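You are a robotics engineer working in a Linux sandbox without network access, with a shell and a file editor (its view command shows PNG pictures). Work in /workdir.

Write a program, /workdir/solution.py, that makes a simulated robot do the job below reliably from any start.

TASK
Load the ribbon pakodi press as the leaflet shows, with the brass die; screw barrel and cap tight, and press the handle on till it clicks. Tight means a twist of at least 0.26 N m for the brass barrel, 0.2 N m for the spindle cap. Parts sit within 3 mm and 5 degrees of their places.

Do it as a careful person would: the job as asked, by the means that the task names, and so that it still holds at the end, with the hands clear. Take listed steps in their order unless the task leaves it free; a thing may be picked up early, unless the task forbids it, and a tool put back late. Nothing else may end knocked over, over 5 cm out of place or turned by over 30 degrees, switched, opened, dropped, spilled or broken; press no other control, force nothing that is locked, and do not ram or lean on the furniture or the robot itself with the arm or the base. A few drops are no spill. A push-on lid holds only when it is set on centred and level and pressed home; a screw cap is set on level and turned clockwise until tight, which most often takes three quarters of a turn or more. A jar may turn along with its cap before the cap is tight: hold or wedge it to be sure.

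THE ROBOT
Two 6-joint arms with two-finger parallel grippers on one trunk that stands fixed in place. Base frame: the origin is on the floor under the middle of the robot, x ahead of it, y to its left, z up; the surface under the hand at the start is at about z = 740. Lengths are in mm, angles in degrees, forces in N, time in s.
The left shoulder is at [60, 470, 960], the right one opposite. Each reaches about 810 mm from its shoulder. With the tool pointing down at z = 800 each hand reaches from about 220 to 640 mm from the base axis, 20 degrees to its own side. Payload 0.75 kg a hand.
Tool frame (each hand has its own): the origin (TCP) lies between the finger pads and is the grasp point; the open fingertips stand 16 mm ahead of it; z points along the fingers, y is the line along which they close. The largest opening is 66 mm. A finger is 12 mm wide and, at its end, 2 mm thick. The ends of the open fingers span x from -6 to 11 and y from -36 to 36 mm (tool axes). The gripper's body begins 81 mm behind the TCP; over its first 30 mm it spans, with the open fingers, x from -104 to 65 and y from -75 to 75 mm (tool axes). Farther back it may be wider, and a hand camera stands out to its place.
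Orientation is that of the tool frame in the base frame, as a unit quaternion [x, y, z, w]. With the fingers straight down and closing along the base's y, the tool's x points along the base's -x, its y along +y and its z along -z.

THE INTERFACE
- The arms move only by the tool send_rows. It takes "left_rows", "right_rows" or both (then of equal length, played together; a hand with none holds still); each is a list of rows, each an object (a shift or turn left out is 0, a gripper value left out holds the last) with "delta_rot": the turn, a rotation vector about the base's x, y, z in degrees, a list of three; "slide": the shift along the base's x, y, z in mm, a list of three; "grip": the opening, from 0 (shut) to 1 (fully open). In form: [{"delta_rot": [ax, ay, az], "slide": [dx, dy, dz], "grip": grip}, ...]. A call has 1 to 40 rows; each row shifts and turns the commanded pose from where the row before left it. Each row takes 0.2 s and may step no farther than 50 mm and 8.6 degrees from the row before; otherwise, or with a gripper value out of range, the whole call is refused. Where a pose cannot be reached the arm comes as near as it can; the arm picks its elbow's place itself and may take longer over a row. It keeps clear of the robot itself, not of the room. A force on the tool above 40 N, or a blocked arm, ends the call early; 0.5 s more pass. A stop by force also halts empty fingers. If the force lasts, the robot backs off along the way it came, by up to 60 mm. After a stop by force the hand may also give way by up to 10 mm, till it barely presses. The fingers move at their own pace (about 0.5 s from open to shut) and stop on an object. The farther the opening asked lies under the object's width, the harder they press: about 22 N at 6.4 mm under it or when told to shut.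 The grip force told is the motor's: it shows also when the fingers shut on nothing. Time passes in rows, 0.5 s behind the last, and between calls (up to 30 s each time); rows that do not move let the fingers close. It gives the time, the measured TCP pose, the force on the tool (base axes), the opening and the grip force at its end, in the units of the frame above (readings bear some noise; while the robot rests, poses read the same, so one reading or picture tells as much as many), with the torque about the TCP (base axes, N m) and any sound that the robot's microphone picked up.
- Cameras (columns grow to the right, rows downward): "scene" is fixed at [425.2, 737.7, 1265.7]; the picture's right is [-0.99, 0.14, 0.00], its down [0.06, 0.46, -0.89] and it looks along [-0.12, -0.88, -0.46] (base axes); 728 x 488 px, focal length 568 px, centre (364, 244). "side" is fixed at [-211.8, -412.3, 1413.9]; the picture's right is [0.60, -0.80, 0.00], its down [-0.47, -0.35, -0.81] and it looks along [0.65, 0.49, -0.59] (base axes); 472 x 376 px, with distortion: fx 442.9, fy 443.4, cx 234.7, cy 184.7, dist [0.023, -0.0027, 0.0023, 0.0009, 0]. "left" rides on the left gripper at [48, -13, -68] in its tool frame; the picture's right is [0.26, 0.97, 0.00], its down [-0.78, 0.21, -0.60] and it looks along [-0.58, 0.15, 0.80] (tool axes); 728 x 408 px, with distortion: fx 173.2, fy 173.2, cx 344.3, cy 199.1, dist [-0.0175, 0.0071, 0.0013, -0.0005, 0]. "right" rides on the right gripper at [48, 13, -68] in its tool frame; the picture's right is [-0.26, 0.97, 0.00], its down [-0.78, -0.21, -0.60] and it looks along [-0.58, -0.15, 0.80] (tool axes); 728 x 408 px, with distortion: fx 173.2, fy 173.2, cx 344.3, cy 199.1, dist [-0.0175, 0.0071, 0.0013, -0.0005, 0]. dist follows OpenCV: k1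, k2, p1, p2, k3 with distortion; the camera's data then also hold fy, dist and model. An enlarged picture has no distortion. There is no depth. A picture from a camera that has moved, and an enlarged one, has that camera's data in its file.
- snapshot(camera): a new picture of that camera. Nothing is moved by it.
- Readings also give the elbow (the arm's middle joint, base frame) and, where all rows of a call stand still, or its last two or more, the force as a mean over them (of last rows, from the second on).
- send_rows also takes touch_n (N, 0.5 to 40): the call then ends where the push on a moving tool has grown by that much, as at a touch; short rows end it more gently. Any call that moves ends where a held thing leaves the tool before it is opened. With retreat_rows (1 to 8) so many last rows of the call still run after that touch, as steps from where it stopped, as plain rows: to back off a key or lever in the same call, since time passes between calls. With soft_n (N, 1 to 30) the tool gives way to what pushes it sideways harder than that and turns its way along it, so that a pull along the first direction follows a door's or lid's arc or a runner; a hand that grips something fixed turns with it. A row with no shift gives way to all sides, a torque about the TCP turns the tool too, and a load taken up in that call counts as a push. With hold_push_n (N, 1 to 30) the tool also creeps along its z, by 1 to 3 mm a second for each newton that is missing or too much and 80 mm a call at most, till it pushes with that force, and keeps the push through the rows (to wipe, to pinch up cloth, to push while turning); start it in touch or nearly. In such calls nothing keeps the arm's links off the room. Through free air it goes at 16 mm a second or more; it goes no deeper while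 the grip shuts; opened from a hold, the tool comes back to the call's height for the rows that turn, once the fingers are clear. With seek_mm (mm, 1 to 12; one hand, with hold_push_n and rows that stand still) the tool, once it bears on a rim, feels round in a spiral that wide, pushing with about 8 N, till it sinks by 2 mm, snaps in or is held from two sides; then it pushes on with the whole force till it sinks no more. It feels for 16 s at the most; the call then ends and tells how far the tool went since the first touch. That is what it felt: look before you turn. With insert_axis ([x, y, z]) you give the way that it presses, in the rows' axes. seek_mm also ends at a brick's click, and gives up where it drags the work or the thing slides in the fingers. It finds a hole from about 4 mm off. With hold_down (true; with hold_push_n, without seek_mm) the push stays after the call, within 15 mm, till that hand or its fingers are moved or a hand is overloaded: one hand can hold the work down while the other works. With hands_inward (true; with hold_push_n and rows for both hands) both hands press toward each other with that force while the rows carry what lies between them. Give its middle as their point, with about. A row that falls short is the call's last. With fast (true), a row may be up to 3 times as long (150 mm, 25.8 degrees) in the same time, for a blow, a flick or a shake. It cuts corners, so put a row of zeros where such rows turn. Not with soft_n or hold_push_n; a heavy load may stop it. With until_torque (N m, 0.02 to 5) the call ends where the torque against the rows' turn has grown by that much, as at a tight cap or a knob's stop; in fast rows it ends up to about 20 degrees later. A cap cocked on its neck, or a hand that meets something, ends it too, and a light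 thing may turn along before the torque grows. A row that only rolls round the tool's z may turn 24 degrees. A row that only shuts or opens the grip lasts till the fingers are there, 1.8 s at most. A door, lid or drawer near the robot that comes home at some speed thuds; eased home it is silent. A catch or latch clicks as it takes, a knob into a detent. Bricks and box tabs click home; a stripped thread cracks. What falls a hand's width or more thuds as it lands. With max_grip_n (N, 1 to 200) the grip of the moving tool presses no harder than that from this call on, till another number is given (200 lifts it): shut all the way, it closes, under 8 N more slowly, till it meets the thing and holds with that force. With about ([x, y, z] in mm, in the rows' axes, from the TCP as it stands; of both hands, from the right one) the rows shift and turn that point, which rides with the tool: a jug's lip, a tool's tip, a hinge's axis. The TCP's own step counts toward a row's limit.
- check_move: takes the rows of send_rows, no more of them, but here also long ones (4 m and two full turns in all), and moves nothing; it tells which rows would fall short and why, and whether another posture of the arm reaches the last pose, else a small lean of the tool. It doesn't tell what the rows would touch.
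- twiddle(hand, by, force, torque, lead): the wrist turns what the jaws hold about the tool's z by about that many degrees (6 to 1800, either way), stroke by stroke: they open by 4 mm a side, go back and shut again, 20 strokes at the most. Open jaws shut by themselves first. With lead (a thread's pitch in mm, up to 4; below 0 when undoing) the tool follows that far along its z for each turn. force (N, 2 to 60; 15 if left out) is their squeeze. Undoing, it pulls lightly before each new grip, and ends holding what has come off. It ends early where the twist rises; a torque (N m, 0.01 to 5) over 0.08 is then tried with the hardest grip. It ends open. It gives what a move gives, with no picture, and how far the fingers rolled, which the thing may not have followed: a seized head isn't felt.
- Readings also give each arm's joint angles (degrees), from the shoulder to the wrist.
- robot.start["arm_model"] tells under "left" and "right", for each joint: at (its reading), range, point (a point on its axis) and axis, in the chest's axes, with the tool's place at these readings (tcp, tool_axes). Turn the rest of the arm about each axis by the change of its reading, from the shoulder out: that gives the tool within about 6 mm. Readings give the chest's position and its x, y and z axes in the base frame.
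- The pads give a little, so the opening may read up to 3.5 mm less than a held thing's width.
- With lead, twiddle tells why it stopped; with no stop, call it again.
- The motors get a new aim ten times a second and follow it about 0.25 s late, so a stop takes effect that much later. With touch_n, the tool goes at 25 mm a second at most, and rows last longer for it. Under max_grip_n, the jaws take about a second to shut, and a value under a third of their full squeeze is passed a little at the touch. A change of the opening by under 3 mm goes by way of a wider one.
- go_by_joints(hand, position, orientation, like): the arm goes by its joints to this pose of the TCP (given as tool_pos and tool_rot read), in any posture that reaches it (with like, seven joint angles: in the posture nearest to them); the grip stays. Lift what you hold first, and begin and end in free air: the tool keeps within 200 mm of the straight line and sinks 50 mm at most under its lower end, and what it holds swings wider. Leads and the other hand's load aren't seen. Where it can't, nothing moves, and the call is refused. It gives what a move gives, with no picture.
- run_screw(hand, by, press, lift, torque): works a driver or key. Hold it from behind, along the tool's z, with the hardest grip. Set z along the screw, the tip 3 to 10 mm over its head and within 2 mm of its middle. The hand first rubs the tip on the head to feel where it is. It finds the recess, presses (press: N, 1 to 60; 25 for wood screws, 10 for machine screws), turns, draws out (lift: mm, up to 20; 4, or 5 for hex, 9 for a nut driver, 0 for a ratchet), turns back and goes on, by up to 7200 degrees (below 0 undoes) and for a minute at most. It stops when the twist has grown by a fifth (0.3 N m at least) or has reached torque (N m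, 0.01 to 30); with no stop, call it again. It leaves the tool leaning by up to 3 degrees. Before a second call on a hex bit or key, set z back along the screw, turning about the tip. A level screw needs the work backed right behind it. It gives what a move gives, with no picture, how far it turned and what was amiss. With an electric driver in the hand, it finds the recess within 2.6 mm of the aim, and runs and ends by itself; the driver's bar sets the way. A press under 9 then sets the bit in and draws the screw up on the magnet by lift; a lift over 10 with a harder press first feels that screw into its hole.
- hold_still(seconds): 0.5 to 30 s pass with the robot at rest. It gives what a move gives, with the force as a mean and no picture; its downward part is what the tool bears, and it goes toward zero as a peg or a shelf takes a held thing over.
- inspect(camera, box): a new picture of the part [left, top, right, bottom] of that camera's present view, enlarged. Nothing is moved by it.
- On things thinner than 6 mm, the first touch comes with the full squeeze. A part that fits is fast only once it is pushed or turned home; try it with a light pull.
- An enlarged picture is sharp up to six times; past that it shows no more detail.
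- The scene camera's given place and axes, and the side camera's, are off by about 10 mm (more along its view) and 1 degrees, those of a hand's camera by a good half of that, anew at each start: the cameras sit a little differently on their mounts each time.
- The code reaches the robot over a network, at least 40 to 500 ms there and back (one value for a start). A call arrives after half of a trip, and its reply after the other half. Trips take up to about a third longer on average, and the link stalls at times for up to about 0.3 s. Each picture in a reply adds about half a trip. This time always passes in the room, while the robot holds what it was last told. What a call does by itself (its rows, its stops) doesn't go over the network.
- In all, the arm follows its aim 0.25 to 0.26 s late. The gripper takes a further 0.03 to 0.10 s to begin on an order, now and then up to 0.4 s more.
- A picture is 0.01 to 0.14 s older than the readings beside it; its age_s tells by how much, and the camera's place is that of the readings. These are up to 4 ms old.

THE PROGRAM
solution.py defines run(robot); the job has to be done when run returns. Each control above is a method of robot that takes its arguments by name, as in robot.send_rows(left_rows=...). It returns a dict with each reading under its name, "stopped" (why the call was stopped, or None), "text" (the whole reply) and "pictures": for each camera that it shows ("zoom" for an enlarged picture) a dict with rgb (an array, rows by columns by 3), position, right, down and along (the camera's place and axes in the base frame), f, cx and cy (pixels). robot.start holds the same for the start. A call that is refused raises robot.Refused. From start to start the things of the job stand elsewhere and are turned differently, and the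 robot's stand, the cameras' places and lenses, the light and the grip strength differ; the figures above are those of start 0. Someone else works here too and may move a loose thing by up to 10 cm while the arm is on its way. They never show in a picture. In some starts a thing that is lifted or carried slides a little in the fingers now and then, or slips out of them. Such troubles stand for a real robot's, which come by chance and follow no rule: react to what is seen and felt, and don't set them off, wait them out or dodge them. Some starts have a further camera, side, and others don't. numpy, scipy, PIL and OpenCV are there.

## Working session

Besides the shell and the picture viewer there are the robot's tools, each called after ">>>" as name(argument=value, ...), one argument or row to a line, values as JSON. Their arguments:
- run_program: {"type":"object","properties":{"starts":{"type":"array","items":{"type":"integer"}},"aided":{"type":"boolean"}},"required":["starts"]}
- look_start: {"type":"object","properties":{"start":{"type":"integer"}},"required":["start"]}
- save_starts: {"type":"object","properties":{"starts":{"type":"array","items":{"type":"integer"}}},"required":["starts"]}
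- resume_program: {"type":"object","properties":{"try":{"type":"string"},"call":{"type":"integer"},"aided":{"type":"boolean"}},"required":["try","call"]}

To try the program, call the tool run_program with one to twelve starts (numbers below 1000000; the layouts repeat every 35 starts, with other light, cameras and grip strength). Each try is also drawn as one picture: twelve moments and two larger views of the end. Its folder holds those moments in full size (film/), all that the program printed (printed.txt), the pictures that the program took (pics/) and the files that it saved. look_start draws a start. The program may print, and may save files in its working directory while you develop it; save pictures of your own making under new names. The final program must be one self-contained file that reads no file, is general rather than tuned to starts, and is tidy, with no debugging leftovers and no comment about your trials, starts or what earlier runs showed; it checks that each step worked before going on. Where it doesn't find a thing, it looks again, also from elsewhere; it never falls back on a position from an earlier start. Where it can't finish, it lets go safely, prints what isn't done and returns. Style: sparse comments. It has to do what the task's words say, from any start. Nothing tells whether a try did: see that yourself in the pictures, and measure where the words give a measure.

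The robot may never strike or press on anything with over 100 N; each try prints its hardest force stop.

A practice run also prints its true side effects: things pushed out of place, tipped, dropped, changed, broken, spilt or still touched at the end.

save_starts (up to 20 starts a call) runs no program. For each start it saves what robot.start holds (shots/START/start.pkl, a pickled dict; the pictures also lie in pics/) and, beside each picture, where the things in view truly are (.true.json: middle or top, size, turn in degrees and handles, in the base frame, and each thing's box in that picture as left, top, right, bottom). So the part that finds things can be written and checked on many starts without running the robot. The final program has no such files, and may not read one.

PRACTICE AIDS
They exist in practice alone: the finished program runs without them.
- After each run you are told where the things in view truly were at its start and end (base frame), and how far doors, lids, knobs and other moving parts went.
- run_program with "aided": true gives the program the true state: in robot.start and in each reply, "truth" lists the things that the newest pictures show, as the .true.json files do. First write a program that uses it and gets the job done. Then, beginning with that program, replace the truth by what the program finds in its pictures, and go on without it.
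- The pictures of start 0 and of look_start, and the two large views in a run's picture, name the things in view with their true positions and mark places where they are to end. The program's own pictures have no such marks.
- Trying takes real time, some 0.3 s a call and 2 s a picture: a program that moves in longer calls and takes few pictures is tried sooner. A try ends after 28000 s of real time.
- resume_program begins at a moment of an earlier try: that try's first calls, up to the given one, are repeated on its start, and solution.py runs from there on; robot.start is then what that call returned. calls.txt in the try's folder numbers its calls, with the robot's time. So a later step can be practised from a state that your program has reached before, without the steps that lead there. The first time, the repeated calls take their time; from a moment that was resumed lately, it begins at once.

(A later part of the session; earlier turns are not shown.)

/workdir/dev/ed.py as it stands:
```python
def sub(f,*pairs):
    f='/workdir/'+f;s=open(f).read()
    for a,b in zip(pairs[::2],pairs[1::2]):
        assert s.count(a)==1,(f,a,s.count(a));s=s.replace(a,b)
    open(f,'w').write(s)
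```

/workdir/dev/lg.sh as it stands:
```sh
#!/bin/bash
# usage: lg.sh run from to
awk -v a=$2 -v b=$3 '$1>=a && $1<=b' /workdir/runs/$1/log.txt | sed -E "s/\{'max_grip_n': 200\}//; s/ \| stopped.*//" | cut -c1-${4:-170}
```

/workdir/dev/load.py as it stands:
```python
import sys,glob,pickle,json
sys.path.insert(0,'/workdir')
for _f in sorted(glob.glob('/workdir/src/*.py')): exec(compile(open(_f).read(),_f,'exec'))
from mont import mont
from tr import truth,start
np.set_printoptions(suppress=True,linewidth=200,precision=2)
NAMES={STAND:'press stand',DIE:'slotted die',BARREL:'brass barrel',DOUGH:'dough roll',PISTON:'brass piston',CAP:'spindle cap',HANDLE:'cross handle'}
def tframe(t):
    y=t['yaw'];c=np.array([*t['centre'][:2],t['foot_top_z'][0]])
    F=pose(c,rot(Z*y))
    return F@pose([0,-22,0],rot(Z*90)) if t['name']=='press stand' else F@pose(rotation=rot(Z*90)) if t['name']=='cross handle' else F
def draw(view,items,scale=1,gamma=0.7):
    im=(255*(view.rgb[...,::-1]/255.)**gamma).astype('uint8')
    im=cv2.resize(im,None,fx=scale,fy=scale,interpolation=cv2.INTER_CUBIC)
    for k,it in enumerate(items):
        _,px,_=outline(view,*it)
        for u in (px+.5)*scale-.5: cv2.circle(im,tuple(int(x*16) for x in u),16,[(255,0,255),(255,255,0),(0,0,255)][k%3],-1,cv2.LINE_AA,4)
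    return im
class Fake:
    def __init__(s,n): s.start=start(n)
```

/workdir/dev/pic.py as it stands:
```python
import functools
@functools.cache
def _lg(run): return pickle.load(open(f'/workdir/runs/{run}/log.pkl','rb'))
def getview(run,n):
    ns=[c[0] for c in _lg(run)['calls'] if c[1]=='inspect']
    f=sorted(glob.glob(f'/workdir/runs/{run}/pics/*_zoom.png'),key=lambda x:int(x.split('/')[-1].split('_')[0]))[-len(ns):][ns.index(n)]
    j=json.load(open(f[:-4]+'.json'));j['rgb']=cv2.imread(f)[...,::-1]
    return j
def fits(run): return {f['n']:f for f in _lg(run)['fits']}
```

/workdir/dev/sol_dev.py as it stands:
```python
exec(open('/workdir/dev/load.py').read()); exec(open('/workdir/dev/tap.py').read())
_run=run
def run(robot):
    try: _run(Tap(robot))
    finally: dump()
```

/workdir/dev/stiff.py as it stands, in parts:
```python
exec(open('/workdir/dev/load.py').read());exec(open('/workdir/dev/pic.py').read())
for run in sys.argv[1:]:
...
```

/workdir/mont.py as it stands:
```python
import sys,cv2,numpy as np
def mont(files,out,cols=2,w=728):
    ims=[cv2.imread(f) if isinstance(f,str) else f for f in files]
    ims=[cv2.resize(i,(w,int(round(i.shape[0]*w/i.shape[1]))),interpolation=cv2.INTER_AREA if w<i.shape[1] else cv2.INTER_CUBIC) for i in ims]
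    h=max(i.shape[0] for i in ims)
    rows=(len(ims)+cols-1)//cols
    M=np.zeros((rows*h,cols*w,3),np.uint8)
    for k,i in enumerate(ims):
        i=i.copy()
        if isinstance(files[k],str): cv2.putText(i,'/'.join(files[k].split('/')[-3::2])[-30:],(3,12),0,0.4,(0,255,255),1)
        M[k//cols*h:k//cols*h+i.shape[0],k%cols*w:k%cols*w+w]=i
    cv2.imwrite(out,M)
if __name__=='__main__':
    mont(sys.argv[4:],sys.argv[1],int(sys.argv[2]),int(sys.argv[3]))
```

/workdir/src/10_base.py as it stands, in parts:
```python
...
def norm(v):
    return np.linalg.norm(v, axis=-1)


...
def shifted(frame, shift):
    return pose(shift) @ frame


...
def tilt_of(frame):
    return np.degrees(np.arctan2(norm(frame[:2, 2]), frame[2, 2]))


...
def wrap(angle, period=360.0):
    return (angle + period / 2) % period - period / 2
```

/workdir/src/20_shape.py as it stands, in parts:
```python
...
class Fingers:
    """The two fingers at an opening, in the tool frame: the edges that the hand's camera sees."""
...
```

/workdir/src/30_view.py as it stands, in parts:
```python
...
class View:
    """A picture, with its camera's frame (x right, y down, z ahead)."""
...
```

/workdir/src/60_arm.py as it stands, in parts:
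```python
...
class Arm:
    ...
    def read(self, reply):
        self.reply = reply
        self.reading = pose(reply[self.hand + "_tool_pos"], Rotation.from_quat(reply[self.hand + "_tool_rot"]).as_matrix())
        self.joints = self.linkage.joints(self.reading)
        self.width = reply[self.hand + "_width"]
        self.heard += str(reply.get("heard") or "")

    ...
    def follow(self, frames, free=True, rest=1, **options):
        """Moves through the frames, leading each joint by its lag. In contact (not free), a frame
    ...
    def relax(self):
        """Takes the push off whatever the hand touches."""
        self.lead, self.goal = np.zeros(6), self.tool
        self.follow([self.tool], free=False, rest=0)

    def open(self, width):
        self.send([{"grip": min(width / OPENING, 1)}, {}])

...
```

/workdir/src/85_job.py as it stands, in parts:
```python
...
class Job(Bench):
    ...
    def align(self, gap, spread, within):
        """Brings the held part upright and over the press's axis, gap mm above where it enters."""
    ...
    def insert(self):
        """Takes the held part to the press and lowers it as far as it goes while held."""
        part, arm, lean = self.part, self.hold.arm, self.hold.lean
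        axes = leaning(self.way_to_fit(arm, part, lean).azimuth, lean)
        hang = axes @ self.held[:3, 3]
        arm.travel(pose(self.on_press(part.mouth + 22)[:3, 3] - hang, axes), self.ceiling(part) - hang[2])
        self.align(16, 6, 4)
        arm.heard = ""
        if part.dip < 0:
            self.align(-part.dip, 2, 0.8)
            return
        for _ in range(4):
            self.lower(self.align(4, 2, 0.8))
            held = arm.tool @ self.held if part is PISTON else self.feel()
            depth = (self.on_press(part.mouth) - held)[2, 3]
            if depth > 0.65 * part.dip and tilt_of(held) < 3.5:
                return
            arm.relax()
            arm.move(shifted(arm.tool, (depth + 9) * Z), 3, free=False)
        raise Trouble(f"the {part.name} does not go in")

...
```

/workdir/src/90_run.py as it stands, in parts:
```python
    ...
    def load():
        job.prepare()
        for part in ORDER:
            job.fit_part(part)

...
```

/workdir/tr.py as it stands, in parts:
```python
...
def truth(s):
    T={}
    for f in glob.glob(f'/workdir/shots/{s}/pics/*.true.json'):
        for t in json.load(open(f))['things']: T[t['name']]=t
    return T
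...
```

>>> run_program(
  starts=[209,224,218,205,201,219,202],
)

```text
start 209: the program ran to its end; ended at 1399 s after 964 calls; force stops 0; side effects: none; picture: runs/029_start209/film.png
truly, at the start (base frame, mm): press stand middle [573.0, -60.0, 791.0], turned 79.0 degrees; slotted die middle [427.0, 323.0, 768.0], turned -92.0 degrees; dough roll middle [563.0, 406.0, 773.0], turned 124.0 degrees; brass piston middle [358.0, -121.0, 753.0], turned -12.0 degrees; brass barrel middle [542.0, 118.0, 785.0], turned 136.0 degrees; spindle cap middle [400.0, 73.0, 792.0], turned 28.0 degrees; cross handle middle [384.0, -256.0, 753.0], turned -112.0 degrees; sev die middle [424.0, 237.0, 768.0], turned -92.0 degrees; die rest middle [425.0, 280.0, 753.0], turned -92.0 degrees
truly, at the end (base frame, mm): press stand middle [573.0, -62.0, 791.0], turned 77.0 degrees; slotted die middle [594.0, -67.0, 830.0], turned -44.0 degrees; dough roll middle [594.0, -67.0, 865.0], turned 153.0 degrees; brass piston middle [594.0, -67.0, 911.0], turned 33.0 degrees; brass barrel middle [595.0, -67.0, 877.0], turned 58.0 degrees; spindle cap middle [595.0, -67.0, 962.0], turned 25.0 degrees; cross handle middle [595.0, -67.0, 1013.0], turned -157.0 degrees; die rest middle [425.0, 280.0, 753.0], turned -92.0 degrees; sev die middle [424.0, 237.0, 768.0], turned -92.0 degrees; steel saucer middle [570.0, 310.0, 746.0], turned -90.0 degrees
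The press is loaded.

start 224: the program ran to its end; ended at 1267 s after 1004 calls; force stops 0; side effects: none; picture: runs/029_start224/film.png
truly, at the start (base frame, mm): press stand middle [595.0, 1.0, 791.0], turned -82.0 degrees; slotted die middle [378.0, 252.0, 768.0], turned -83.0 degrees; dough roll middle [409.0, 340.0, 773.0], turned -57.0 degrees; brass piston middle [373.0, -16.0, 753.0], turned 161.0 degrees; brass barrel middle [514.0, 185.0, 785.0], turned 23.0 degrees; spindle cap middle [647.0, -212.0, 792.0], turned 175.0 degrees; cross handle middle [566.0, -334.0, 753.0], turned -126.0 degrees; sev die middle [388.0, 167.0, 768.0], turned -83.0 degrees; die rest middle [383.0, 209.0, 753.0], turned -83.0 degrees; steel saucer middle [570.0, 310.0, 746.0], turned -90.0 degrees
truly, at the end (base frame, mm): press stand middle [593.0, -1.0, 791.0], turned -88.0 degrees; slotted die middle [572.0, -3.0, 830.0], turned -135.0 degrees; dough roll middle [570.0, -1.0, 865.0], turned -149.0 degrees; brass piston middle [571.0, -2.0, 911.0], turned -179.0 degrees; brass barrel middle [571.0, -2.0, 877.0], turned 38.0 degrees; spindle cap middle [571.0, -2.0, 962.0], turned -171.0 degrees; cross handle middle [571.0, -2.0, 1013.0], turned -142.0 degrees; die rest middle [383.0, 209.0, 753.0], turned -83.0 degrees; steel saucer middle [570.0, 310.0, 746.0], turned -90.0 degrees; sev die middle [388.0, 167.0, 768.0], turned -83.0 degrees
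The press is loaded.

start 218: the program ran to its end; ended at 948 s after 835 calls; force stops 0; side effects: none; picture: runs/029_start218/film.png
truly, at the start (base frame, mm): press stand middle [562.0, -45.0, 791.0], turned 171.0 degrees; slotted die middle [415.0, 234.0, 768.0], turned -85.0 degrees; dough roll middle [597.0, 400.0, 773.0], turned 178.0 degrees; brass piston middle [645.0, -289.0, 753.0], turned 19.0 degrees; brass barrel middle [519.0, 113.0, 785.0], turned -55.0 degrees; spindle cap middle [502.0, -268.0, 792.0], turned -167.0 degrees; cross handle middle [392.0, -234.0, 753.0], turned -116.0 degrees; sev die middle [422.0, 148.0, 768.0], turned -85.0 degrees; die rest middle [418.0, 191.0, 753.0], turned -85.0 degrees; steel saucer middle [570.0, 310.0, 746.0], turned -90.0 degrees
truly, at the end (base frame, mm): press stand middle [559.0, -43.0, 791.0], turned 170.0 degrees; slotted die middle [562.0, -21.0, 830.0], turned -16.0 degrees; dough roll middle [562.0, -19.0, 865.0], turned 177.0 degrees; brass piston middle [563.0, -21.0, 911.0], turned 2.0 degrees; brass barrel middle [563.0, -22.0, 877.0], turned 1.0 degrees; spindle cap middle [563.0, -22.0, 962.0], turned 150.0 degrees; cross handle middle [563.0, -22.0, 1013.0], turned 28.0 degrees; steel saucer middle [570.0, 310.0, 746.0], turned -90.0 degrees; die rest middle [418.0, 191.0, 753.0], turned -85.0 degrees; sev die middle [422.0, 148.0, 768.0], turned -85.0 degrees
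The press is loaded.

start 205: the program ran to its end; ended at 917 s after 791 calls; force stops 0; side effects: none; picture: runs/029_start205/film.png
truly, at the start (base frame, mm): press stand middle [477.0, -147.0, 791.0], turned -99.0 degrees; slotted die middle [352.0, 125.0, 768.0], turned -87.0 degrees; dough roll middle [554.0, 337.0, 773.0], turned 77.0 degrees; brass piston middle [343.0, -301.0, 753.0], turned 96.0 degrees; brass barrel middle [345.0, 328.0, 785.0], turned -99.0 degrees; spindle cap middle [308.0, -166.0, 792.0], turned -167.0 degrees; cross handle middle [457.0, -417.0, 753.0], turned 73.0 degrees; sev die middle [356.0, 39.0, 768.0], turned -87.0 degrees; die rest middle [354.0, 82.0, 753.0], turned -87.0 degrees; steel saucer middle [470.0, 210.0, 746.0], turned -90.0 degrees
truly, at the end (base frame, mm): press stand middle [475.0, -148.0, 791.0], turned -99.0 degrees; slotted die middle [454.0, -144.0, 830.0], turned -23.0 degrees; dough roll middle [454.0, -145.0, 865.0], turned 98.0 degrees; brass piston middle [454.0, -145.0, 911.0], turned -15.0 degrees; brass barrel middle [454.0, -145.0, 877.0], turned -88.0 degrees; spindle cap middle [454.0, -145.0, 962.0], turned -45.0 degrees; cross handle middle [454.0, -145.0, 1013.0], turned 167.0 degrees; steel saucer middle [470.0, 210.0, 746.0], turned -90.0 degrees; empty tin middle [610.0, 610.0, 763.0], turned -90.0 degrees
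The press is loaded.

start 201: the program ran to its end; ended at 1061 s after 897 calls; force stops 0; side effects: none; picture: runs/029_start201/film.png
truly, at the start (base frame, mm): press stand middle [471.0, -91.0, 791.0], turned 90.0 degrees; slotted die middle [319.0, 107.0, 768.0], turned -89.0 degrees; dough roll middle [284.0, -88.0, 773.0], turned -138.0 degrees; brass piston middle [507.0, -301.0, 753.0], turned -54.0 degrees; brass barrel middle [401.0, 323.0, 785.0], turned 42.0 degrees; spindle cap middle [331.0, -415.0, 792.0], turned 157.0 degrees; cross handle middle [399.0, -278.0, 753.0], turned 93.0 degrees; sev die middle [321.0, 21.0, 768.0], turned -89.0 degrees; die rest middle [320.0, 64.0, 753.0], turned -89.0 degrees; steel saucer middle [470.0, 210.0, 746.0], turned -90.0 degrees
truly, at the end (base frame, mm): press stand middle [468.0, -88.0, 791.0], turned 87.0 degrees; slotted die middle [491.0, -89.0, 830.0], turned -35.0 degrees; dough roll middle [489.0, -89.0, 865.0], turned 86.0 degrees; brass piston middle [490.0, -89.0, 911.0], turned -20.0 degrees; brass barrel middle [490.0, -89.0, 877.0], turned -159.0 degrees; spindle cap middle [490.0, -89.0, 962.0], turned -139.0 degrees; cross handle middle [490.0, -89.0, 1013.0], turned 3.0 degrees; steel saucer middle [470.0, 210.0, 746.0], turned -90.0 degrees; empty tin middle [610.0, 610.0, 763.0], turned -90.0 degrees; leaflet middle [685.0, -189.0, 873.0], turned -93.0 degrees
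The press is loaded.

start 219: the program ran to its end; ended at 1055 s after 904 calls; force stops 0; side effects: none; picture: runs/029_start219/film.png
truly, at the start (base frame, mm): press stand middle [483.0, 88.0, 791.0], turned 172.0 degrees; slotted die middle [301.0, 247.0, 768.0], turned -103.0 degrees; dough roll middle [514.0, 244.0, 773.0], turned -48.0 degrees; brass piston middle [263.0, 35.0, 753.0], turned 168.0 degrees; brass barrel middle [336.0, 14.0, 785.0], turned -94.0 degrees; spindle cap middle [530.0, -129.0, 792.0], turned 49.0 degrees; cross handle middle [332.0, -116.0, 753.0], turned -160.0 degrees; sev die middle [282.0, 164.0, 768.0], turned -103.0 degrees; die rest middle [292.0, 205.0, 753.0], turned -103.0 degrees; leaflet middle [711.0, 1.0, 873.0], turned -92.0 degrees
truly, at the end (base frame, mm): press stand middle [472.0, 84.0, 791.0], turned 167.0 degrees; slotted die middle [477.0, 106.0, 830.0], turned -79.0 degrees; dough roll middle [478.0, 106.0, 865.0], turned 45.0 degrees; brass piston middle [478.0, 106.0, 911.0], turned -84.0 degrees; brass barrel middle [477.0, 105.0, 877.0], turned -47.0 degrees; spindle cap middle [477.0, 105.0, 962.0], turned 31.0 degrees; cross handle middle [477.0, 105.0, 1013.0], turned -5.0 degrees; steel saucer middle [547.0, 306.0, 746.0], turned -66.0 degrees; die rest middle [292.0, 205.0, 753.0], turned -103.0 degrees; sev die middle [282.0, 164.0, 768.0], turned -103.0 degrees
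Fitting the handle: the handle is not where it was.
The press is loaded.

start 202: the program ran to its end; ended at 891 s after 748 calls; force stops 0; side effects: none; picture: runs/029_start202/film.png
truly, at the start (base frame, mm): press stand middle [396.0, 53.0, 791.0], turned 105.0 degrees; slotted die middle [364.0, 385.0, 768.0], turned -97.0 degrees; dough roll middle [546.0, 245.0, 773.0], turned 57.0 degrees; brass piston middle [549.0, -181.0, 753.0], turned -106.0 degrees; brass barrel middle [555.0, 114.0, 785.0], turned -170.0 degrees; spindle cap middle [569.0, -12.0, 792.0], turned -135.0 degrees; cross handle middle [366.0, -124.0, 753.0], turned 42.0 degrees; sev die middle [353.0, 299.0, 768.0], turned -97.0 degrees; die rest middle [358.0, 342.0, 753.0], turned -97.0 degrees
truly, at the end (base frame, mm): press stand middle [397.0, 55.0, 791.0], turned 104.0 degrees; slotted die middle [419.0, 59.0, 830.0], turned -13.0 degrees; dough roll middle [417.0, 62.0, 865.0], turned 133.0 degrees; brass piston middle [419.0, 60.0, 911.0], turned -6.0 degrees; brass barrel middle [419.0, 60.0, 877.0], turned 142.0 degrees; spindle cap middle [419.0, 60.0, 962.0], turned 174.0 degrees; cross handle middle [419.0, 60.0, 1013.0], turned -124.0 degrees; sev die middle [353.0, 299.0, 768.0], turned -97.0 degrees; die rest middle [358.0, 342.0, 753.0], turned -97.0 degrees; steel saucer middle [520.0, 410.0, 746.0], turned -90.0 degrees
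The press is loaded.
```

```bash
cd /workdir; ls runs/029_start218 | head -30; cat runs/029_start218/printed.txt | cut -c1-300; for s in 209 224 218 205 201 219 202; do echo == $s; n=$(grep "## fit_part \[dough" runs/029_start$s/log.txt | cut -d' ' -f1); dev/lg.sh 029_start$s $((n-12)) $n 150 | grep "fit\|n1 \|0.0 $"; done
```

```text
calls.txt
film
film.png
log.pkl
log.txt
ov
pics
printed.txt
solution.py
state_132.pkl
state_160.pkl
state_490.pkl
state_523.pkl
state_556.pkl
state_803.pkl
The press is loaded.
== 209
627 fit dough roll 0.68 at 598.1 -65.4 923.5 d -0.1 -0.0 -0.0 tilt 0.1 0.5 yaw 34.2
628 fit Lathed 0.60 at 598.7 -64.8 737.2 d 0.2 0.6 0.4 tilt 0.1 -0.2 yaw 47.7
631 fit dough roll 0.62 at 597.2 -65.0 875.9 d -0.5 -0.6 0.1 tilt -0.0 0.6 yaw 34.5
632 r t886 n1 p 594.3 -67.2 939.9 az 35.5 err -0.5 -0.1 -0.8 / -0.1 0.2 0.0 F -5 -4 -3 M 0.09 -0.16 0.00 w 32.1 3.8 
636 fit dough roll 0.32 at 594.1 -64.7 828.9 d -4.0 0.3 -0.2 tilt -0.0 2.1 yaw -0.2
636 ## fit_part [dough roll] -> None 
== 224
604 fit dough roll 0.70 at 575.5 -2.2 924.2 d 0.0 0.0 0.0 tilt 0.0 0.2 yaw -93.0
605 fit Lathed 0.57 at 575.3 -1.9 738.3 d 0.4 0.3 0.5 tilt 0.1 -0.1 yaw 2.3
608 fit dough roll 0.64 at 576.2 -2.2 873.4 d 0.2 -0.6 -0.0 tilt -0.1 0.5 yaw -92.7
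609 l t757 n1 p 571.8 1.1 937.5 az -39.9 err -1.2 -0.0 -1.6 / 0.1 0.1 0.0 F -4 4 -2 M -0.14 -0.07 0.02 w 32.4 4.3 
610 l t758 n2 p 572.4 0.2 940.8 az -39.7 err -0.6 -0.9 1.7 / 0.1 -0.0 0.1 F -2 1 -2 M -0.01 -0.12 -0.07 w 46.2 0.0 
611 l t760 n4 p 572.6 -1.6 969.6 az -39.8 err 0.2 -1.9 -1.2 / 0.2 0.0 -0.1 F 2 -2 -3 M -0.09 -0.15 -0.03 w 46.2 0.0 
612 l t761 n5 p 575.1 -2.4 980.6 az -39.7 err 0.1 -0.3 0.2 / -0.4 0.1 0.3 F -9 9 -3 M -0.07 -0.16 -0.01 w 46.2 0.0 
613 fit dough roll 0.63 at 575.6 -0.7 829.3 d 0.7 1.5 -1.0 tilt 1.2 -0.0 yaw -0.1
613 ## fit_part [dough roll] -> None 
== 218
511 fit Lathed 0.47 at 562.7 -26.2 738.9 d 0.1 -1.0 0.3 tilt -0.3 -0.0 yaw 21.3
514 fit dough roll 0.68 at 562.3 -25.0 924.6 d 0.0 -0.0 0.0 tilt 0.2 0.8 yaw 14.7
515 fit Lathed 0.50 at 562.5 -24.9 738.3 d -0.1 0.2 -0.6 tilt -0.1 0.0 yaw 21.0
518 fit dough roll 0.68 at 563.2 -24.8 875.8 d 0.9 -0.6 -0.0 tilt -0.1 -0.5 yaw 15.7
519 l t551 n1 p 558.1 -19.9 939.3 az -55.1 err -0.7 0.5 -1.0 / 0.3 0.1 -0.2 F -3 3 -3 M -0.15 -0.11 0.05 w 33.0 3.4 
521 l t554 n4 p 561.8 -19.1 972.7 az -54.5 err 1.1 -0.1 1.6 / -0.2 -0.2 0.1 F 1 -2 -4 M -0.08 -0.10 0.07 w 46.9 0.0 
523 fit dough roll 0.52 at 561.7 -24.4 830.2 d -0.8 0.2 -0.1 tilt 0.3 1.3 yaw -0.1
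523 ## fit_part [dough roll] -> None 
== 205
538 fit dough roll 0.71 at 459.2 -138.6 923.5 d 0.0 -0.0 0.0 tilt -0.5 -0.1 yaw 7.4
539 fit Lathed 0.47 at 459.4 -139.0 738.9 d 0.1 -0.5 0.6 tilt -0.2 -0.1 yaw 112.7
542 fit dough roll 0.59 at 459.1 -137.8 875.2 d 0.3 -0.3 0.1 tilt -1.0 -0.3 yaw 7.4
543 l t586 n1 p 454.5 -131.9 940.0 az -44.7 err 0.2 0.3 -0.5 / -0.0 -0.1 0.2 F -0 -1 -2 M -0.17 -0.12 -0.08 w 32.6 3.4 
546 l t594 n22 p 390.0 429.4 1079.7 az -0.3 err 0.2 -0.5 -0.3 / -0.4 -0.4 -0.3 F 6 -1 2 M 0.04 -0.19 0.00 w 46.6 0.0 
547 l t595 n2 p 389.4 429.5 1070.7 az -0.2 err -0.4 -0.4 0.6 / -0.3 -0.1 -0.2 F 6 -1 3 M -0.03 0.16 -0.01 w 46.6 0.0 
549 fit dough roll 0.56 at 460.6 -139.4 829.7 d 1.5 -1.1 -1.1 tilt 0.5 -0.5 yaw 0.2
549 ## fit_part [dough roll] -> None 
== 201
623 fit Lathed 0.51 at 484.9 -93.6 738.2 d -0.4 0.3 -0.3 tilt 0.1 0.2 yaw 57.5
626 fit dough roll 0.65 at 485.8 -94.0 923.6 d -0.1 0.0 -0.0 tilt -0.5 0.3 yaw -136.8
627 fit Lathed 0.51 at 485.4 -94.0 737.9 d 0.0 -0.1 -0.3 tilt -0.1 0.0 yaw 57.7
630 fit dough roll 0.57 at 484.8 -94.1 874.7 d 0.0 0.1 0.1 tilt -0.5 0.1 yaw -137.1
631 r t694 n1 p 480.9 -92.9 942.0 az -5.4 err -0.2 0.1 -0.8 / -0.1 0.1 -0.1 F 2 2 -2 M 0.00 -0.03 0.06 w 32.7 3.6 
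632 r t695 n2 p 480.7 -93.1 942.1 az -5.4 err -0.4 -0.1 -0.7 / -0.1 0.3 -0.1 F 0 -1 -2 M 0.08 -0.10 0.14 w 46.5 0.0 
633 r t696 n3 p 479.6 -92.7 971.1 az -5.7 err -1.1 0.0 -1.0 / -0.0 -0.1 -0.3 F 1 0 -5 M 0.08 -0.13 0.12 w 46.5 0.0 
635 fit dough roll 0.46 at 485.4 -96.0 829.8 d 0.0 -2.3 -0.1 tilt -0.6 0.4 yaw 0.3
635 ## fit_part [dough roll] -> None 
== 219
387 fit Lathed 0.58 at 478.7 107.5 739.1 d 0.3 0.2 0.0 tilt 0.1 -0.0 yaw 16.8
390 fit dough roll 0.66 at 478.6 106.9 925.5 d -0.0 0.0 0.0 tilt 0.2 -0.1 yaw 87.9
391 fit Lathed 0.59 at 478.2 107.6 739.2 d -0.4 0.4 0.2 tilt 0.0 -0.0 yaw 16.8
394 fit dough roll 0.70 at 479.5 107.6 876.2 d 0.9 -0.3 -0.1 tilt -0.5 -0.8 yaw 88.4
395 l t458 n1 p 474.7 107.3 942.7 az 5.1 err 0.3 0.5 -0.2 / 0.0 -0.2 -0.0 F 3 -3 -1 M 0.09 0.05 0.08 w 32.7 3.1 
396 l t459 n2 p 474.5 107.2 942.6 az 5.2 err 0.1 0.4 -0.3 / -0.1 -0.1 0.1 F 0 -2 0 M 0.07 -0.05 -0.04 w 46.7 0.0 
397 l t460 n3 p 474.3 107.5 971.8 az 5.1 err -0.2 0.3 -0.8 / 0.0 0.1 -0.1 F -0 -1 -3 M -0.08 -0.09 -0.08 w 46.7 0.0 
399 fit dough roll 0.56 at 477.6 108.8 831.3 d -0.5 1.2 0.0 tilt 0.4 1.1 yaw -0.1
399 ## fit_part [dough roll] -> None 
== 202
372 fit dough roll 0.72 at 414.1 57.2 941.3 d -0.0 -0.0 0.0 tilt 0.7 0.5 yaw 65.8
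373 fit Lathed 0.57 at 416.1 55.1 738.8 d 0.5 -0.7 0.2 tilt -0.2 -0.2 yaw 73.7
375 fit dough roll 0.74 at 415.5 55.9 924.7 d -0.0 0.0 0.0 tilt 0.3 0.0 yaw 63.8
376 fit Lathed 0.58 at 415.5 55.4 738.8 d -0.1 -0.4 -0.1 tilt -0.1 -0.1 yaw 73.6
379 fit dough roll 0.69 at 413.9 55.9 875.9 d 0.0 -0.4 0.0 tilt -0.2 -0.1 yaw 63.4
380 l t432 n1 p 408.8 57.1 939.6 az 0.8 err -0.1 0.7 -0.8 / 0.1 0.1 0.1 F -0 1 -2 M -0.09 -0.06 -0.12 w 32.9 3.3 
381 l t433 n2 p 408.1 55.9 940.7 az 0.8 err -0.9 -0.5 0.3 / 0.1 -0.3 0.2 F 0 1 -0 M -0.11 0.04 -0.05 w 47.0 0.0 
382 l t434 n4 p 408.0 56.6 970.3 az 0.9 err -0.1 0.6 -0.3 / 0.1 -0.0 0.1 F 1 -2 -4 M -0.08 -0.09 -0.08 w 47.0 0.0 
384 fit dough roll 0.60 at 414.4 58.6 829.6 d -0.8 2.8 -1.2 tilt 0.7 0.2 yaw -0.4
384 ## fit_part [dough roll] -> None 
```

View /workdir/runs/029_start219/film.png

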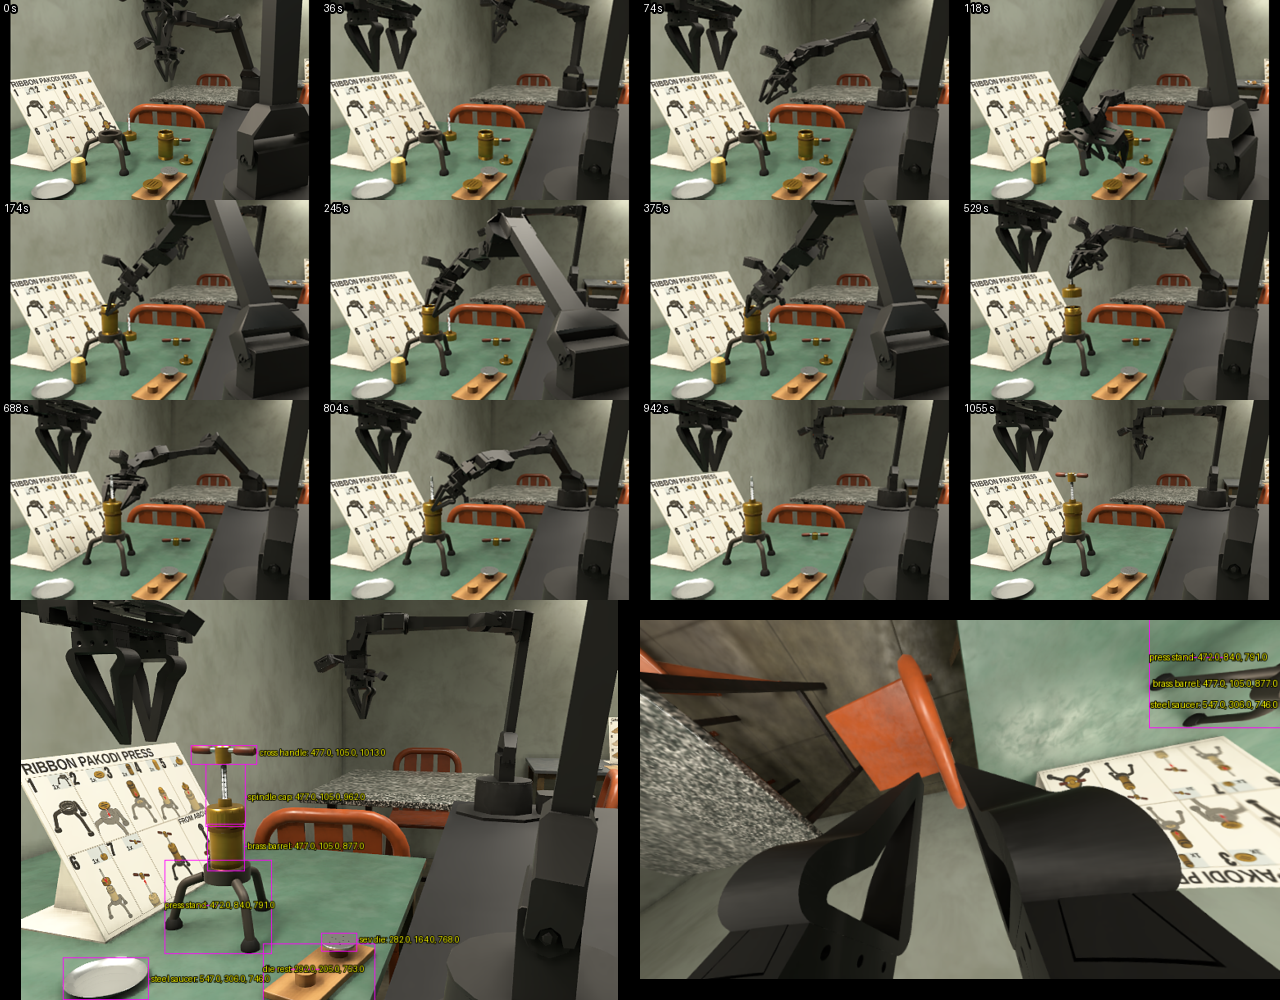

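```bash
cd /workdir; cat tr.py; ls runs/029_start219/film pics | head -40; cat > dev/dough.py <<'E'
exec(open('/workdir/dev/load.py').read());exec(open('/workdir/dev/pic.py').read())
import os
ims=[]
for run in sys.argv[1:]:
    if not os.path.exists(run+'/log.pkl'): continue
    ns=[int(l.split()[0]) for l in open(run+'/log.txt') if '## fit_part [dough' in l]
    if not ns: continue
    run=run.split('/')[-1];f=fits(run)[ns[0]];v=View(getview(run,f['n']),f['cam'])
    S=f['screens'][0][2];fing=(Fingers(f['screens'][-1][1]),f['screens'][-1][2])
    B,sb=fit(v,BARREL.shape,shifted(S,92*Z),3,.3,[fing,(DOUGH.shape,f['F'])])
    D,sd=fit(v,DOUGH.shape,B,2,.3,[fing,(BARREL.shape,B)])
    print(run,'%.2f %.2f'%(sb,sd),(inv(B)@D@[0,0,66,1])[:3],'off %.1f'%norm((inv(B)@D@[0,0,66,1])[:2]))
    im=draw(v,[(BARREL.shape,B,[fing,(DOUGH.shape,D)]),(DOUGH.shape,D,[fing,(BARREL.shape,B)])]);cv2.putText(im,run,(5,25),0,.9,(0,255,255),2);cv2.imwrite('/tmp/d_%s.jpg'%run,im)
    _lg.cache_clear()
E
python3 dev/dough.py runs/029* runs/022* runs/020*; python3 mont.py /tmp/a.jpg 3 520 /tmp/d_029*; python3 -c "
from tr import truth
for n in range(35):
    t=truth(n).get('steel saucer')
    if t and (t['yaw']!=-90 or n==9): print(n,t['centre'],t['yaw'])
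print({k:v['size'] for k,v in truth(0).items()})"
```

```text
import json,glob,pickle,numpy as np
def truth(s):
    T={}
    for f in glob.glob(f'/workdir/shots/{s}/pics/*.true.json'):
        for t in json.load(open(f))['things']: T[t['name']]=t
    return T
def start(s): return pickle.load(open(f'/workdir/shots/{s}/start.pkl','rb'))
pics:

runs/029_start219/film:
00_0s.png
01_36s.png
02_74s.png
03_118s.png
04_174s.png
05_245s.png
06_375s.png
07_529s.png
08_688s.png
09_804s.png
10_942s.png
11_1055s.png
029_start201 0.45 0.46 [-0.85  0.   65.46] off 0.8
029_start202 0.51 0.57 [ 1.62  1.32 65.12] off 2.1
029_start205 0.52 0.56 [-0.79 -0.5  65.46] off 0.9
029_start209 0.51 0.46 [ 0.28  0.79 65.77] off 0.8
029_start218 0.43 0.52 [-0.03  0.35 65.64] off 0.3
029_start219 0.53 0.55 [ 0.6   0.68 66.  ] off 0.9
029_start224 0.50 0.57 [ 0.26  0.44 65.48] off 0.5
022_start154 0.46 0.53 [ 0.45 -1.66 66.06] off 1.7
022_start156 0.58 0.57 [-0.17  1.58 65.45] off 1.6
022_start162 0.55 0.55 [-1.78  1.79 64.76] off 2.5
022_start167 0.54 0.59 [ 1.39 -0.13 65.61] off 1.4
022_start168 0.53 0.55 [-0.69  0.14 65.08] off 0.7
022_start170 0.53 0.49 [-0.13  0.46 65.49] off 0.5
022_start171 0.52 0.52 [-0.45 -2.02 65.84] off 2.1
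022_start177 0.52 0.54 [ 0.94 -0.26 65.45] off 1.0
022_start183 0.35 0.50 [ 1.67  0.54 66.07] off 1.8
020_start148 0.38 0.49 [ 0.87  0.8  65.62] off 1.2
020_start149 0.42 0.56 [-0.71  2.93 66.28] off 3.0
020_start150 0.53 0.54 [ 0.62 -1.22 65.58] off 1.4
020_start151 0.55 0.54 [ 0.75 -1.91 65.97] off 2.1
020_start152 0.49 0.56 [ 1.51  0.9  65.96] off 1.8
020_start153 0.50 0.59 [ 0.42 -0.02 66.31] off 0.4
9 [547.0, 306.0, 746.0] -66.0
28 [559.0, 392.0, 746.0] -110.0
{'press stand': [180.0, 160.0, 102.0], 'slotted die': [49.0, 49.0, 4.0], 'dough roll': [38.0, 38.0, 66.0], 'brass piston': [43.0, 43.0, 26.0], 'brass barrel': [56.0, 56.0, 90.0], 'spindle cap': [59.0, 59.0, 105.0], 'cross handle': [108.0, 24.0, 26.0], 'sev die': [49.0, 49.0, 4.0], 'die rest': [170.0, 70.0, 26.0], 'steel saucer': [100.0, 100.0, 12.0]}
```

View /tmp/a.jpg

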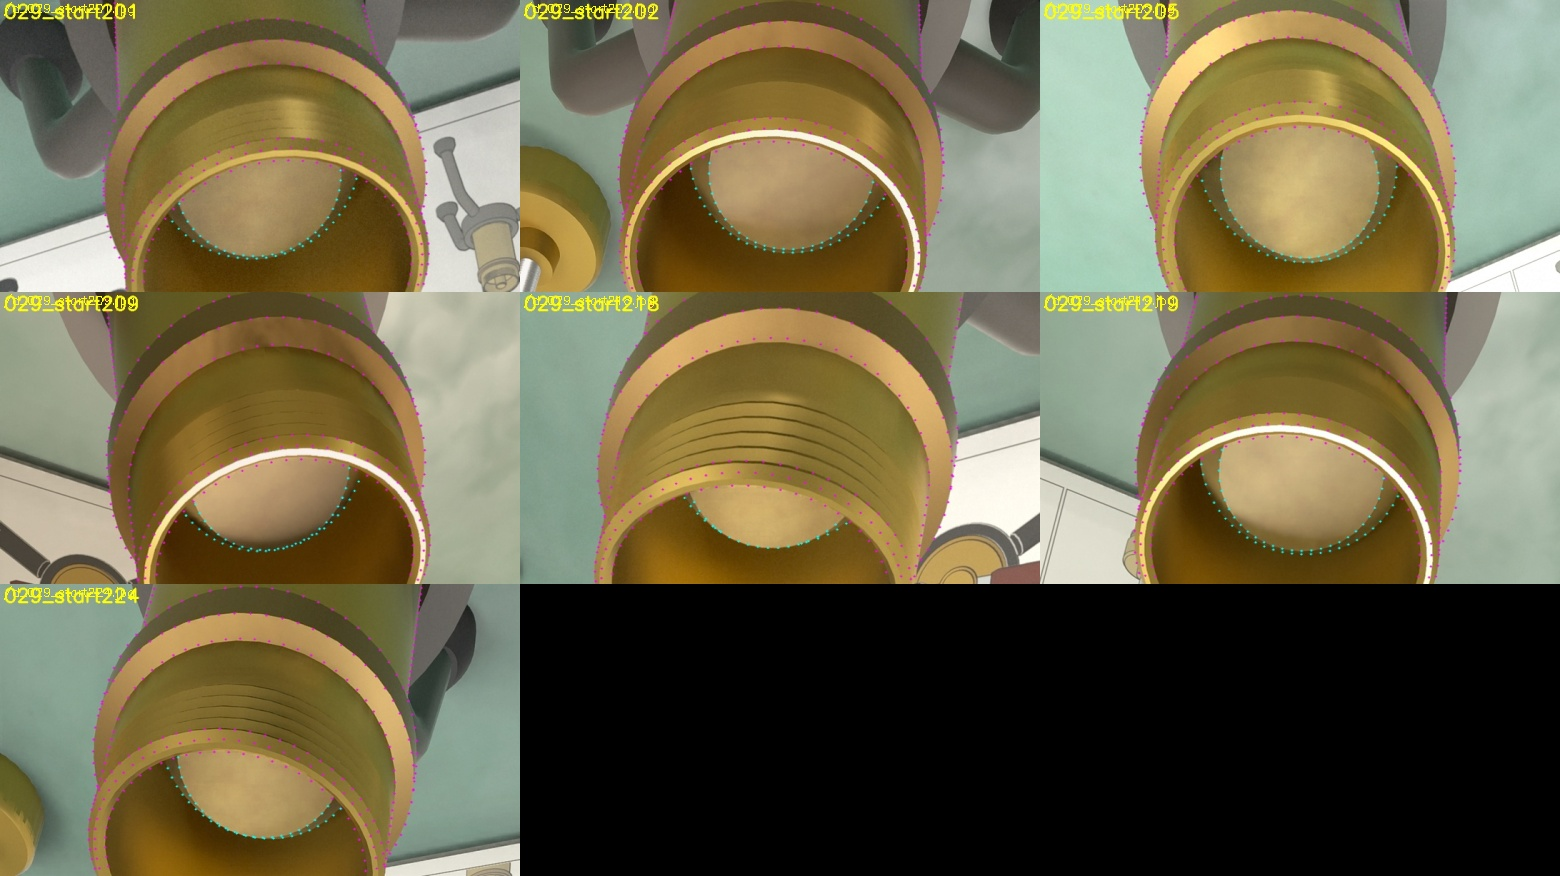

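```bash
cd /workdir; python3 - <<'E'
exec(open('/workdir/dev/ed.py').read())
sub('src/60_arm.py','''        self.lead, self.goal = np.zeros(6), self.tool
        self.follow([self.tool], free=False, rest=0)
''','''        if norm((self.goal - self.tool)[:3, 3]) > 0.3:
            self.lead, self.goal = np.zeros(6), self.tool
            self.follow([self.tool], free=False, rest=0)
''')
sub('src/85_job.py','''            if depth > 0.65 * part.dip and tilt_of(held) < 3.5:
                return
''','''            if depth > 0.65 * part.dip and tilt_of(held) < 3.5:
                if part is DOUGH:  # the bore is too wide to centre it
                    self.align(-part.dip, 2, 0.7)
                return
''')
E
python3 - <<'E'
import cv2,glob
im=cv2.imread('/workdir/runs/029_start219/film/11_1055s.png');print(im.shape)
cv2.imwrite('/tmp/a.jpg',cv2.resize(im[165:420,0:300],None,fx=4,fy=4,interpolation=cv2.INTER_CUBIC))
E
ls runs | head -12; ls runs/00[01]*/pics | head -30
```

```text
(400, 640, 3)
003_start0
004_start0
005_start10
005_start21
005_start5
006_start1
007_start13
007_start27
007_start32
007_start41
008_start14
008_start34ls: cannot access 'runs/00[01]*/pics': No such file or directory
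```

```bash
cd /workdir; cat > solution.py <<'E'
import cv2
def run(robot):
    for k,box in enumerate([[0,150,260,420],[130,215,250,330],[20,170,140,290]]):
        r=robot.inspect(camera='scene',box=box)
        cv2.imwrite('leaf%d.png'%k,r['pictures']['zoom']['rgb'][...,::-1])
    raise SystemExit('look only')
E
```

```text
(no output)
```

>>> run_program(
  starts=[219],
  aided=true,
)

```text
start 219: the program crashed; ended at 0 s after 3 calls; force stops 0; side effects: none; picture: runs/030_start219/film.png
truly, at the start (base frame, mm): press stand middle [483.0, 88.0, 791.0], turned 172.0 degrees; slotted die middle [301.0, 247.0, 768.0], turned -103.0 degrees; dough roll middle [514.0, 244.0, 773.0], turned -48.0 degrees; brass piston middle [263.0, 35.0, 753.0], turned 168.0 degrees; brass barrel middle [336.0, 14.0, 785.0], turned -94.0 degrees; spindle cap middle [530.0, -129.0, 792.0], turned 49.0 degrees; cross handle middle [332.0, -116.0, 753.0], turned -160.0 degrees; sev die middle [282.0, 164.0, 768.0], turned -103.0 degrees; die rest middle [292.0, 205.0, 753.0], turned -103.0 degrees; leaflet middle [711.0, 1.0, 873.0], turned -92.0 degrees
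truly, at the end (base frame, mm): press stand middle [483.0, 88.0, 791.0], turned 172.0 degrees; slotted die middle [301.0, 247.0, 768.0], turned -103.0 degrees; dough roll middle [514.0, 244.0, 773.0], turned -48.0 degrees; brass piston middle [263.0, 35.0, 753.0], turned 168.0 degrees; brass barrel middle [336.0, 14.0, 785.0], turned -94.0 degrees; spindle cap middle [530.0, -129.0, 792.0], turned 49.0 degrees; cross handle middle [332.0, -116.0, 753.0], turned -160.0 degrees; sev die middle [282.0, 164.0, 768.0], turned -103.0 degrees; die rest middle [292.0, 205.0, 753.0], turned -103.0 degrees; leaflet middle [711.0, 1.0, 873.0], turned -92.0 degrees
look only
```

```bash
cd /workdir; cp dev/sol_dev.py solution.py; python3 mont.py /tmp/a.jpg 2 760 runs/030_start219/leaf[01].png
```

```text
(no output)
```

View /tmp/a.jpg

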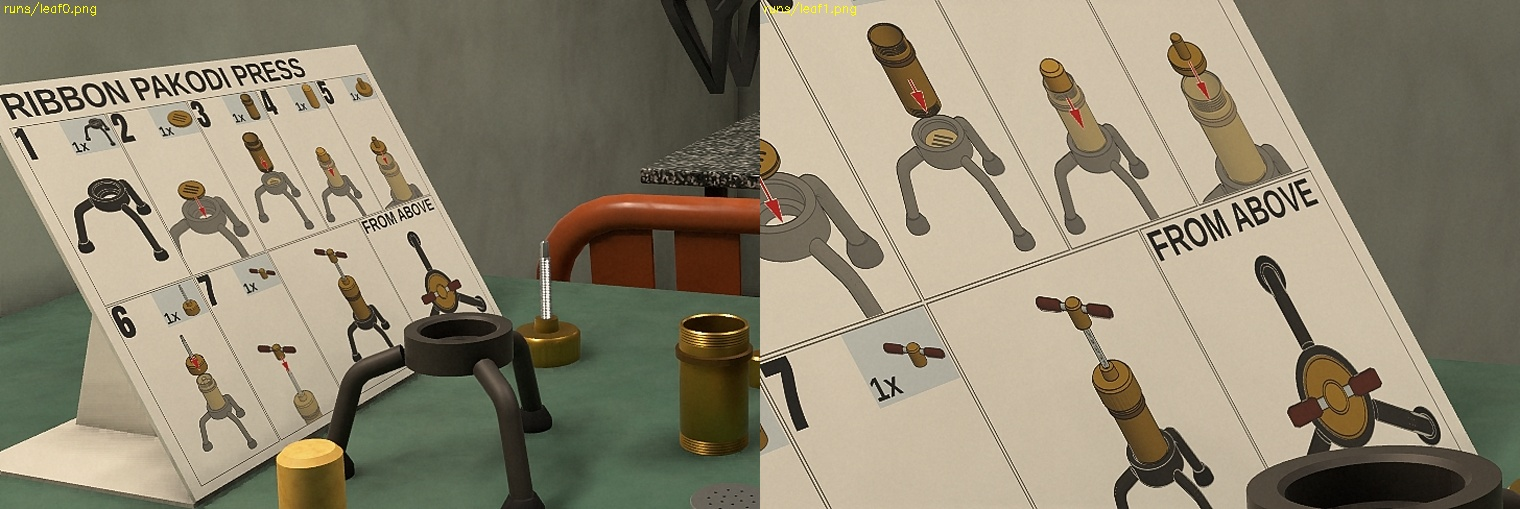

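```bash
cd /workdir; cat > /tmp/y.py <<'E'
exec(open('/workdir/dev/load.py').read());exec(open('/workdir/dev/pic.py').read())
import os
for run in sys.argv[1:]:
    if not os.path.exists(run+'/log.pkl'): continue
    L=open(run+'/log.txt').read().split('\n')
    a=[int(l.split()[0]) for l in L if '## fit_part [brass die' in l];b=[int(l.split()[0]) for l in L if '## fit_part [barrel' in l]
    if not(a and b): continue
    run=run.split('/')[-1];out=[];S=None
    for n,name,k,r in _lg(run)['calls']:
        T={t['name']:t for t in r.get('truth') or []}
        S=T.get('press stand',S)
        if a[0]-7<n<b[0]+60 and 'slotted die' in T and 'press stand' in T:
            v=(wrap(T['slotted die']['yaw']-S['yaw']),T['slotted die']['centre'][2])
            if not out or abs(out[-1][1]-v[0])>1 or out[-1][2]!=v[1]: out.append((n,*v))
    if out: print(run,a,b,out)
    _lg.cache_clear()
E
python3 /tmp/y.py runs/02[5-8]* runs/01[0-5]*
```

```text
026_start175 [245] [696] [(239, -127.0, 850.0), (241, -127.0, 849.0), (242, -126.0, 830.0)]
028_start181 [257] [659] [(251, 144.0, 852.0), (253, 144.0, 853.0), (254, 144.0, 830.0), (560, 145.0, 831.0), (561, 145.0, 830.0)]
028_start186 [222] [709] [(216, 114.0, 851.0), (219, 114.0, 830.0)]
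028_start192 [344] [1204] [(338, 117.0, 851.0), (341, 116.0, 830.0), (974, 116.0, 831.0), (975, 116.0, 830.0), (986, 116.0, 831.0), (987, 116.0, 830.0), (998, 116.0, 831.0), (999, 115.0, 830.0), (1010, 115.0, 831.0), (1011, 115.0, 830.0), (1022, 116.0, 831.0), (1023, 116.0, 830.0), (1034, 116.0, 831.0), (1035, 115.0, 830.0), (1046, 115.0, 832.0), (1047, 116.0, 830.0), (1058, 116.0, 831.0), (1059, 117.0, 830.0), (1070, 116.0, 831.0), (1071, 116.0, 830.0), (1082, 116.0, 831.0), (1083, 116.0, 830.0), (1100, 115.0, 831.0), (1101, 115.0, 830.0), (1113, 115.0, 831.0), (1116, 115.0, 830.0), (1118, 115.0, 831.0), (1119, 116.0, 830.0), (1136, 116.0, 831.0), (1137, 116.0, 830.0), (1154, 116.0, 831.0), (1155, 116.0, 830.0)]
028_start194 [300] [682] [(294, -122.0, 851.0), (297, -122.0, 830.0)]
```

```bash
cd /workdir; cat > solution.py <<'E'
import cv2
def run(robot):
    for k,box in enumerate([[45,225,165,305],[90,205,210,285]]):
        r=robot.inspect(camera='scene',box=box)
        cv2.imwrite('leaf%d.png'%k,r['pictures']['zoom']['rgb'][...,::-1])
    raise SystemExit('look only')
E
```

```text
(no output)
```

>>> run_program(
  starts=[219],
  aided=true,
)

```text
start 219: the program crashed; ended at 0 s after 2 calls; force stops 0; side effects: none; picture: runs/031_start219/film.png
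truly, at the start (base frame, mm): press stand middle [483.0, 88.0, 791.0], turned 172.0 degrees; slotted die middle [301.0, 247.0, 768.0], turned -103.0 degrees; dough roll middle [514.0, 244.0, 773.0], turned -48.0 degrees; brass piston middle [263.0, 35.0, 753.0], turned 168.0 degrees; brass barrel middle [336.0, 14.0, 785.0], turned -94.0 degrees; spindle cap middle [530.0, -129.0, 792.0], turned 49.0 degrees; cross handle middle [332.0, -116.0, 753.0], turned -160.0 degrees; sev die middle [282.0, 164.0, 768.0], turned -103.0 degrees; die rest middle [292.0, 205.0, 753.0], turned -103.0 degrees; leaflet middle [711.0, 1.0, 873.0], turned -92.0 degrees
truly, at the end (base frame, mm): press stand middle [483.0, 88.0, 791.0], turned 172.0 degrees; slotted die middle [301.0, 247.0, 768.0], turned -103.0 degrees; dough roll middle [514.0, 244.0, 773.0], turned -48.0 degrees; brass piston middle [263.0, 35.0, 753.0], turned 168.0 degrees; brass barrel middle [336.0, 14.0, 785.0], turned -94.0 degrees; spindle cap middle [530.0, -129.0, 792.0], turned 49.0 degrees; cross handle middle [332.0, -116.0, 753.0], turned -160.0 degrees; sev die middle [282.0, 164.0, 768.0], turned -103.0 degrees; die rest middle [292.0, 205.0, 753.0], turned -103.0 degrees; leaflet middle [711.0, 1.0, 873.0], turned -92.0 degrees
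look only
```

```bash
cd /workdir; cp dev/sol_dev.py solution.py; python3 -c "
import cv2
im=cv2.imread('runs/031_start219/leaf0.png');cv2.imwrite('/tmp/a.jpg',cv2.resize(im,None,fx=2,fy=2,interpolation=cv2.INTER_CUBIC))"
```

```text
(no output)
```

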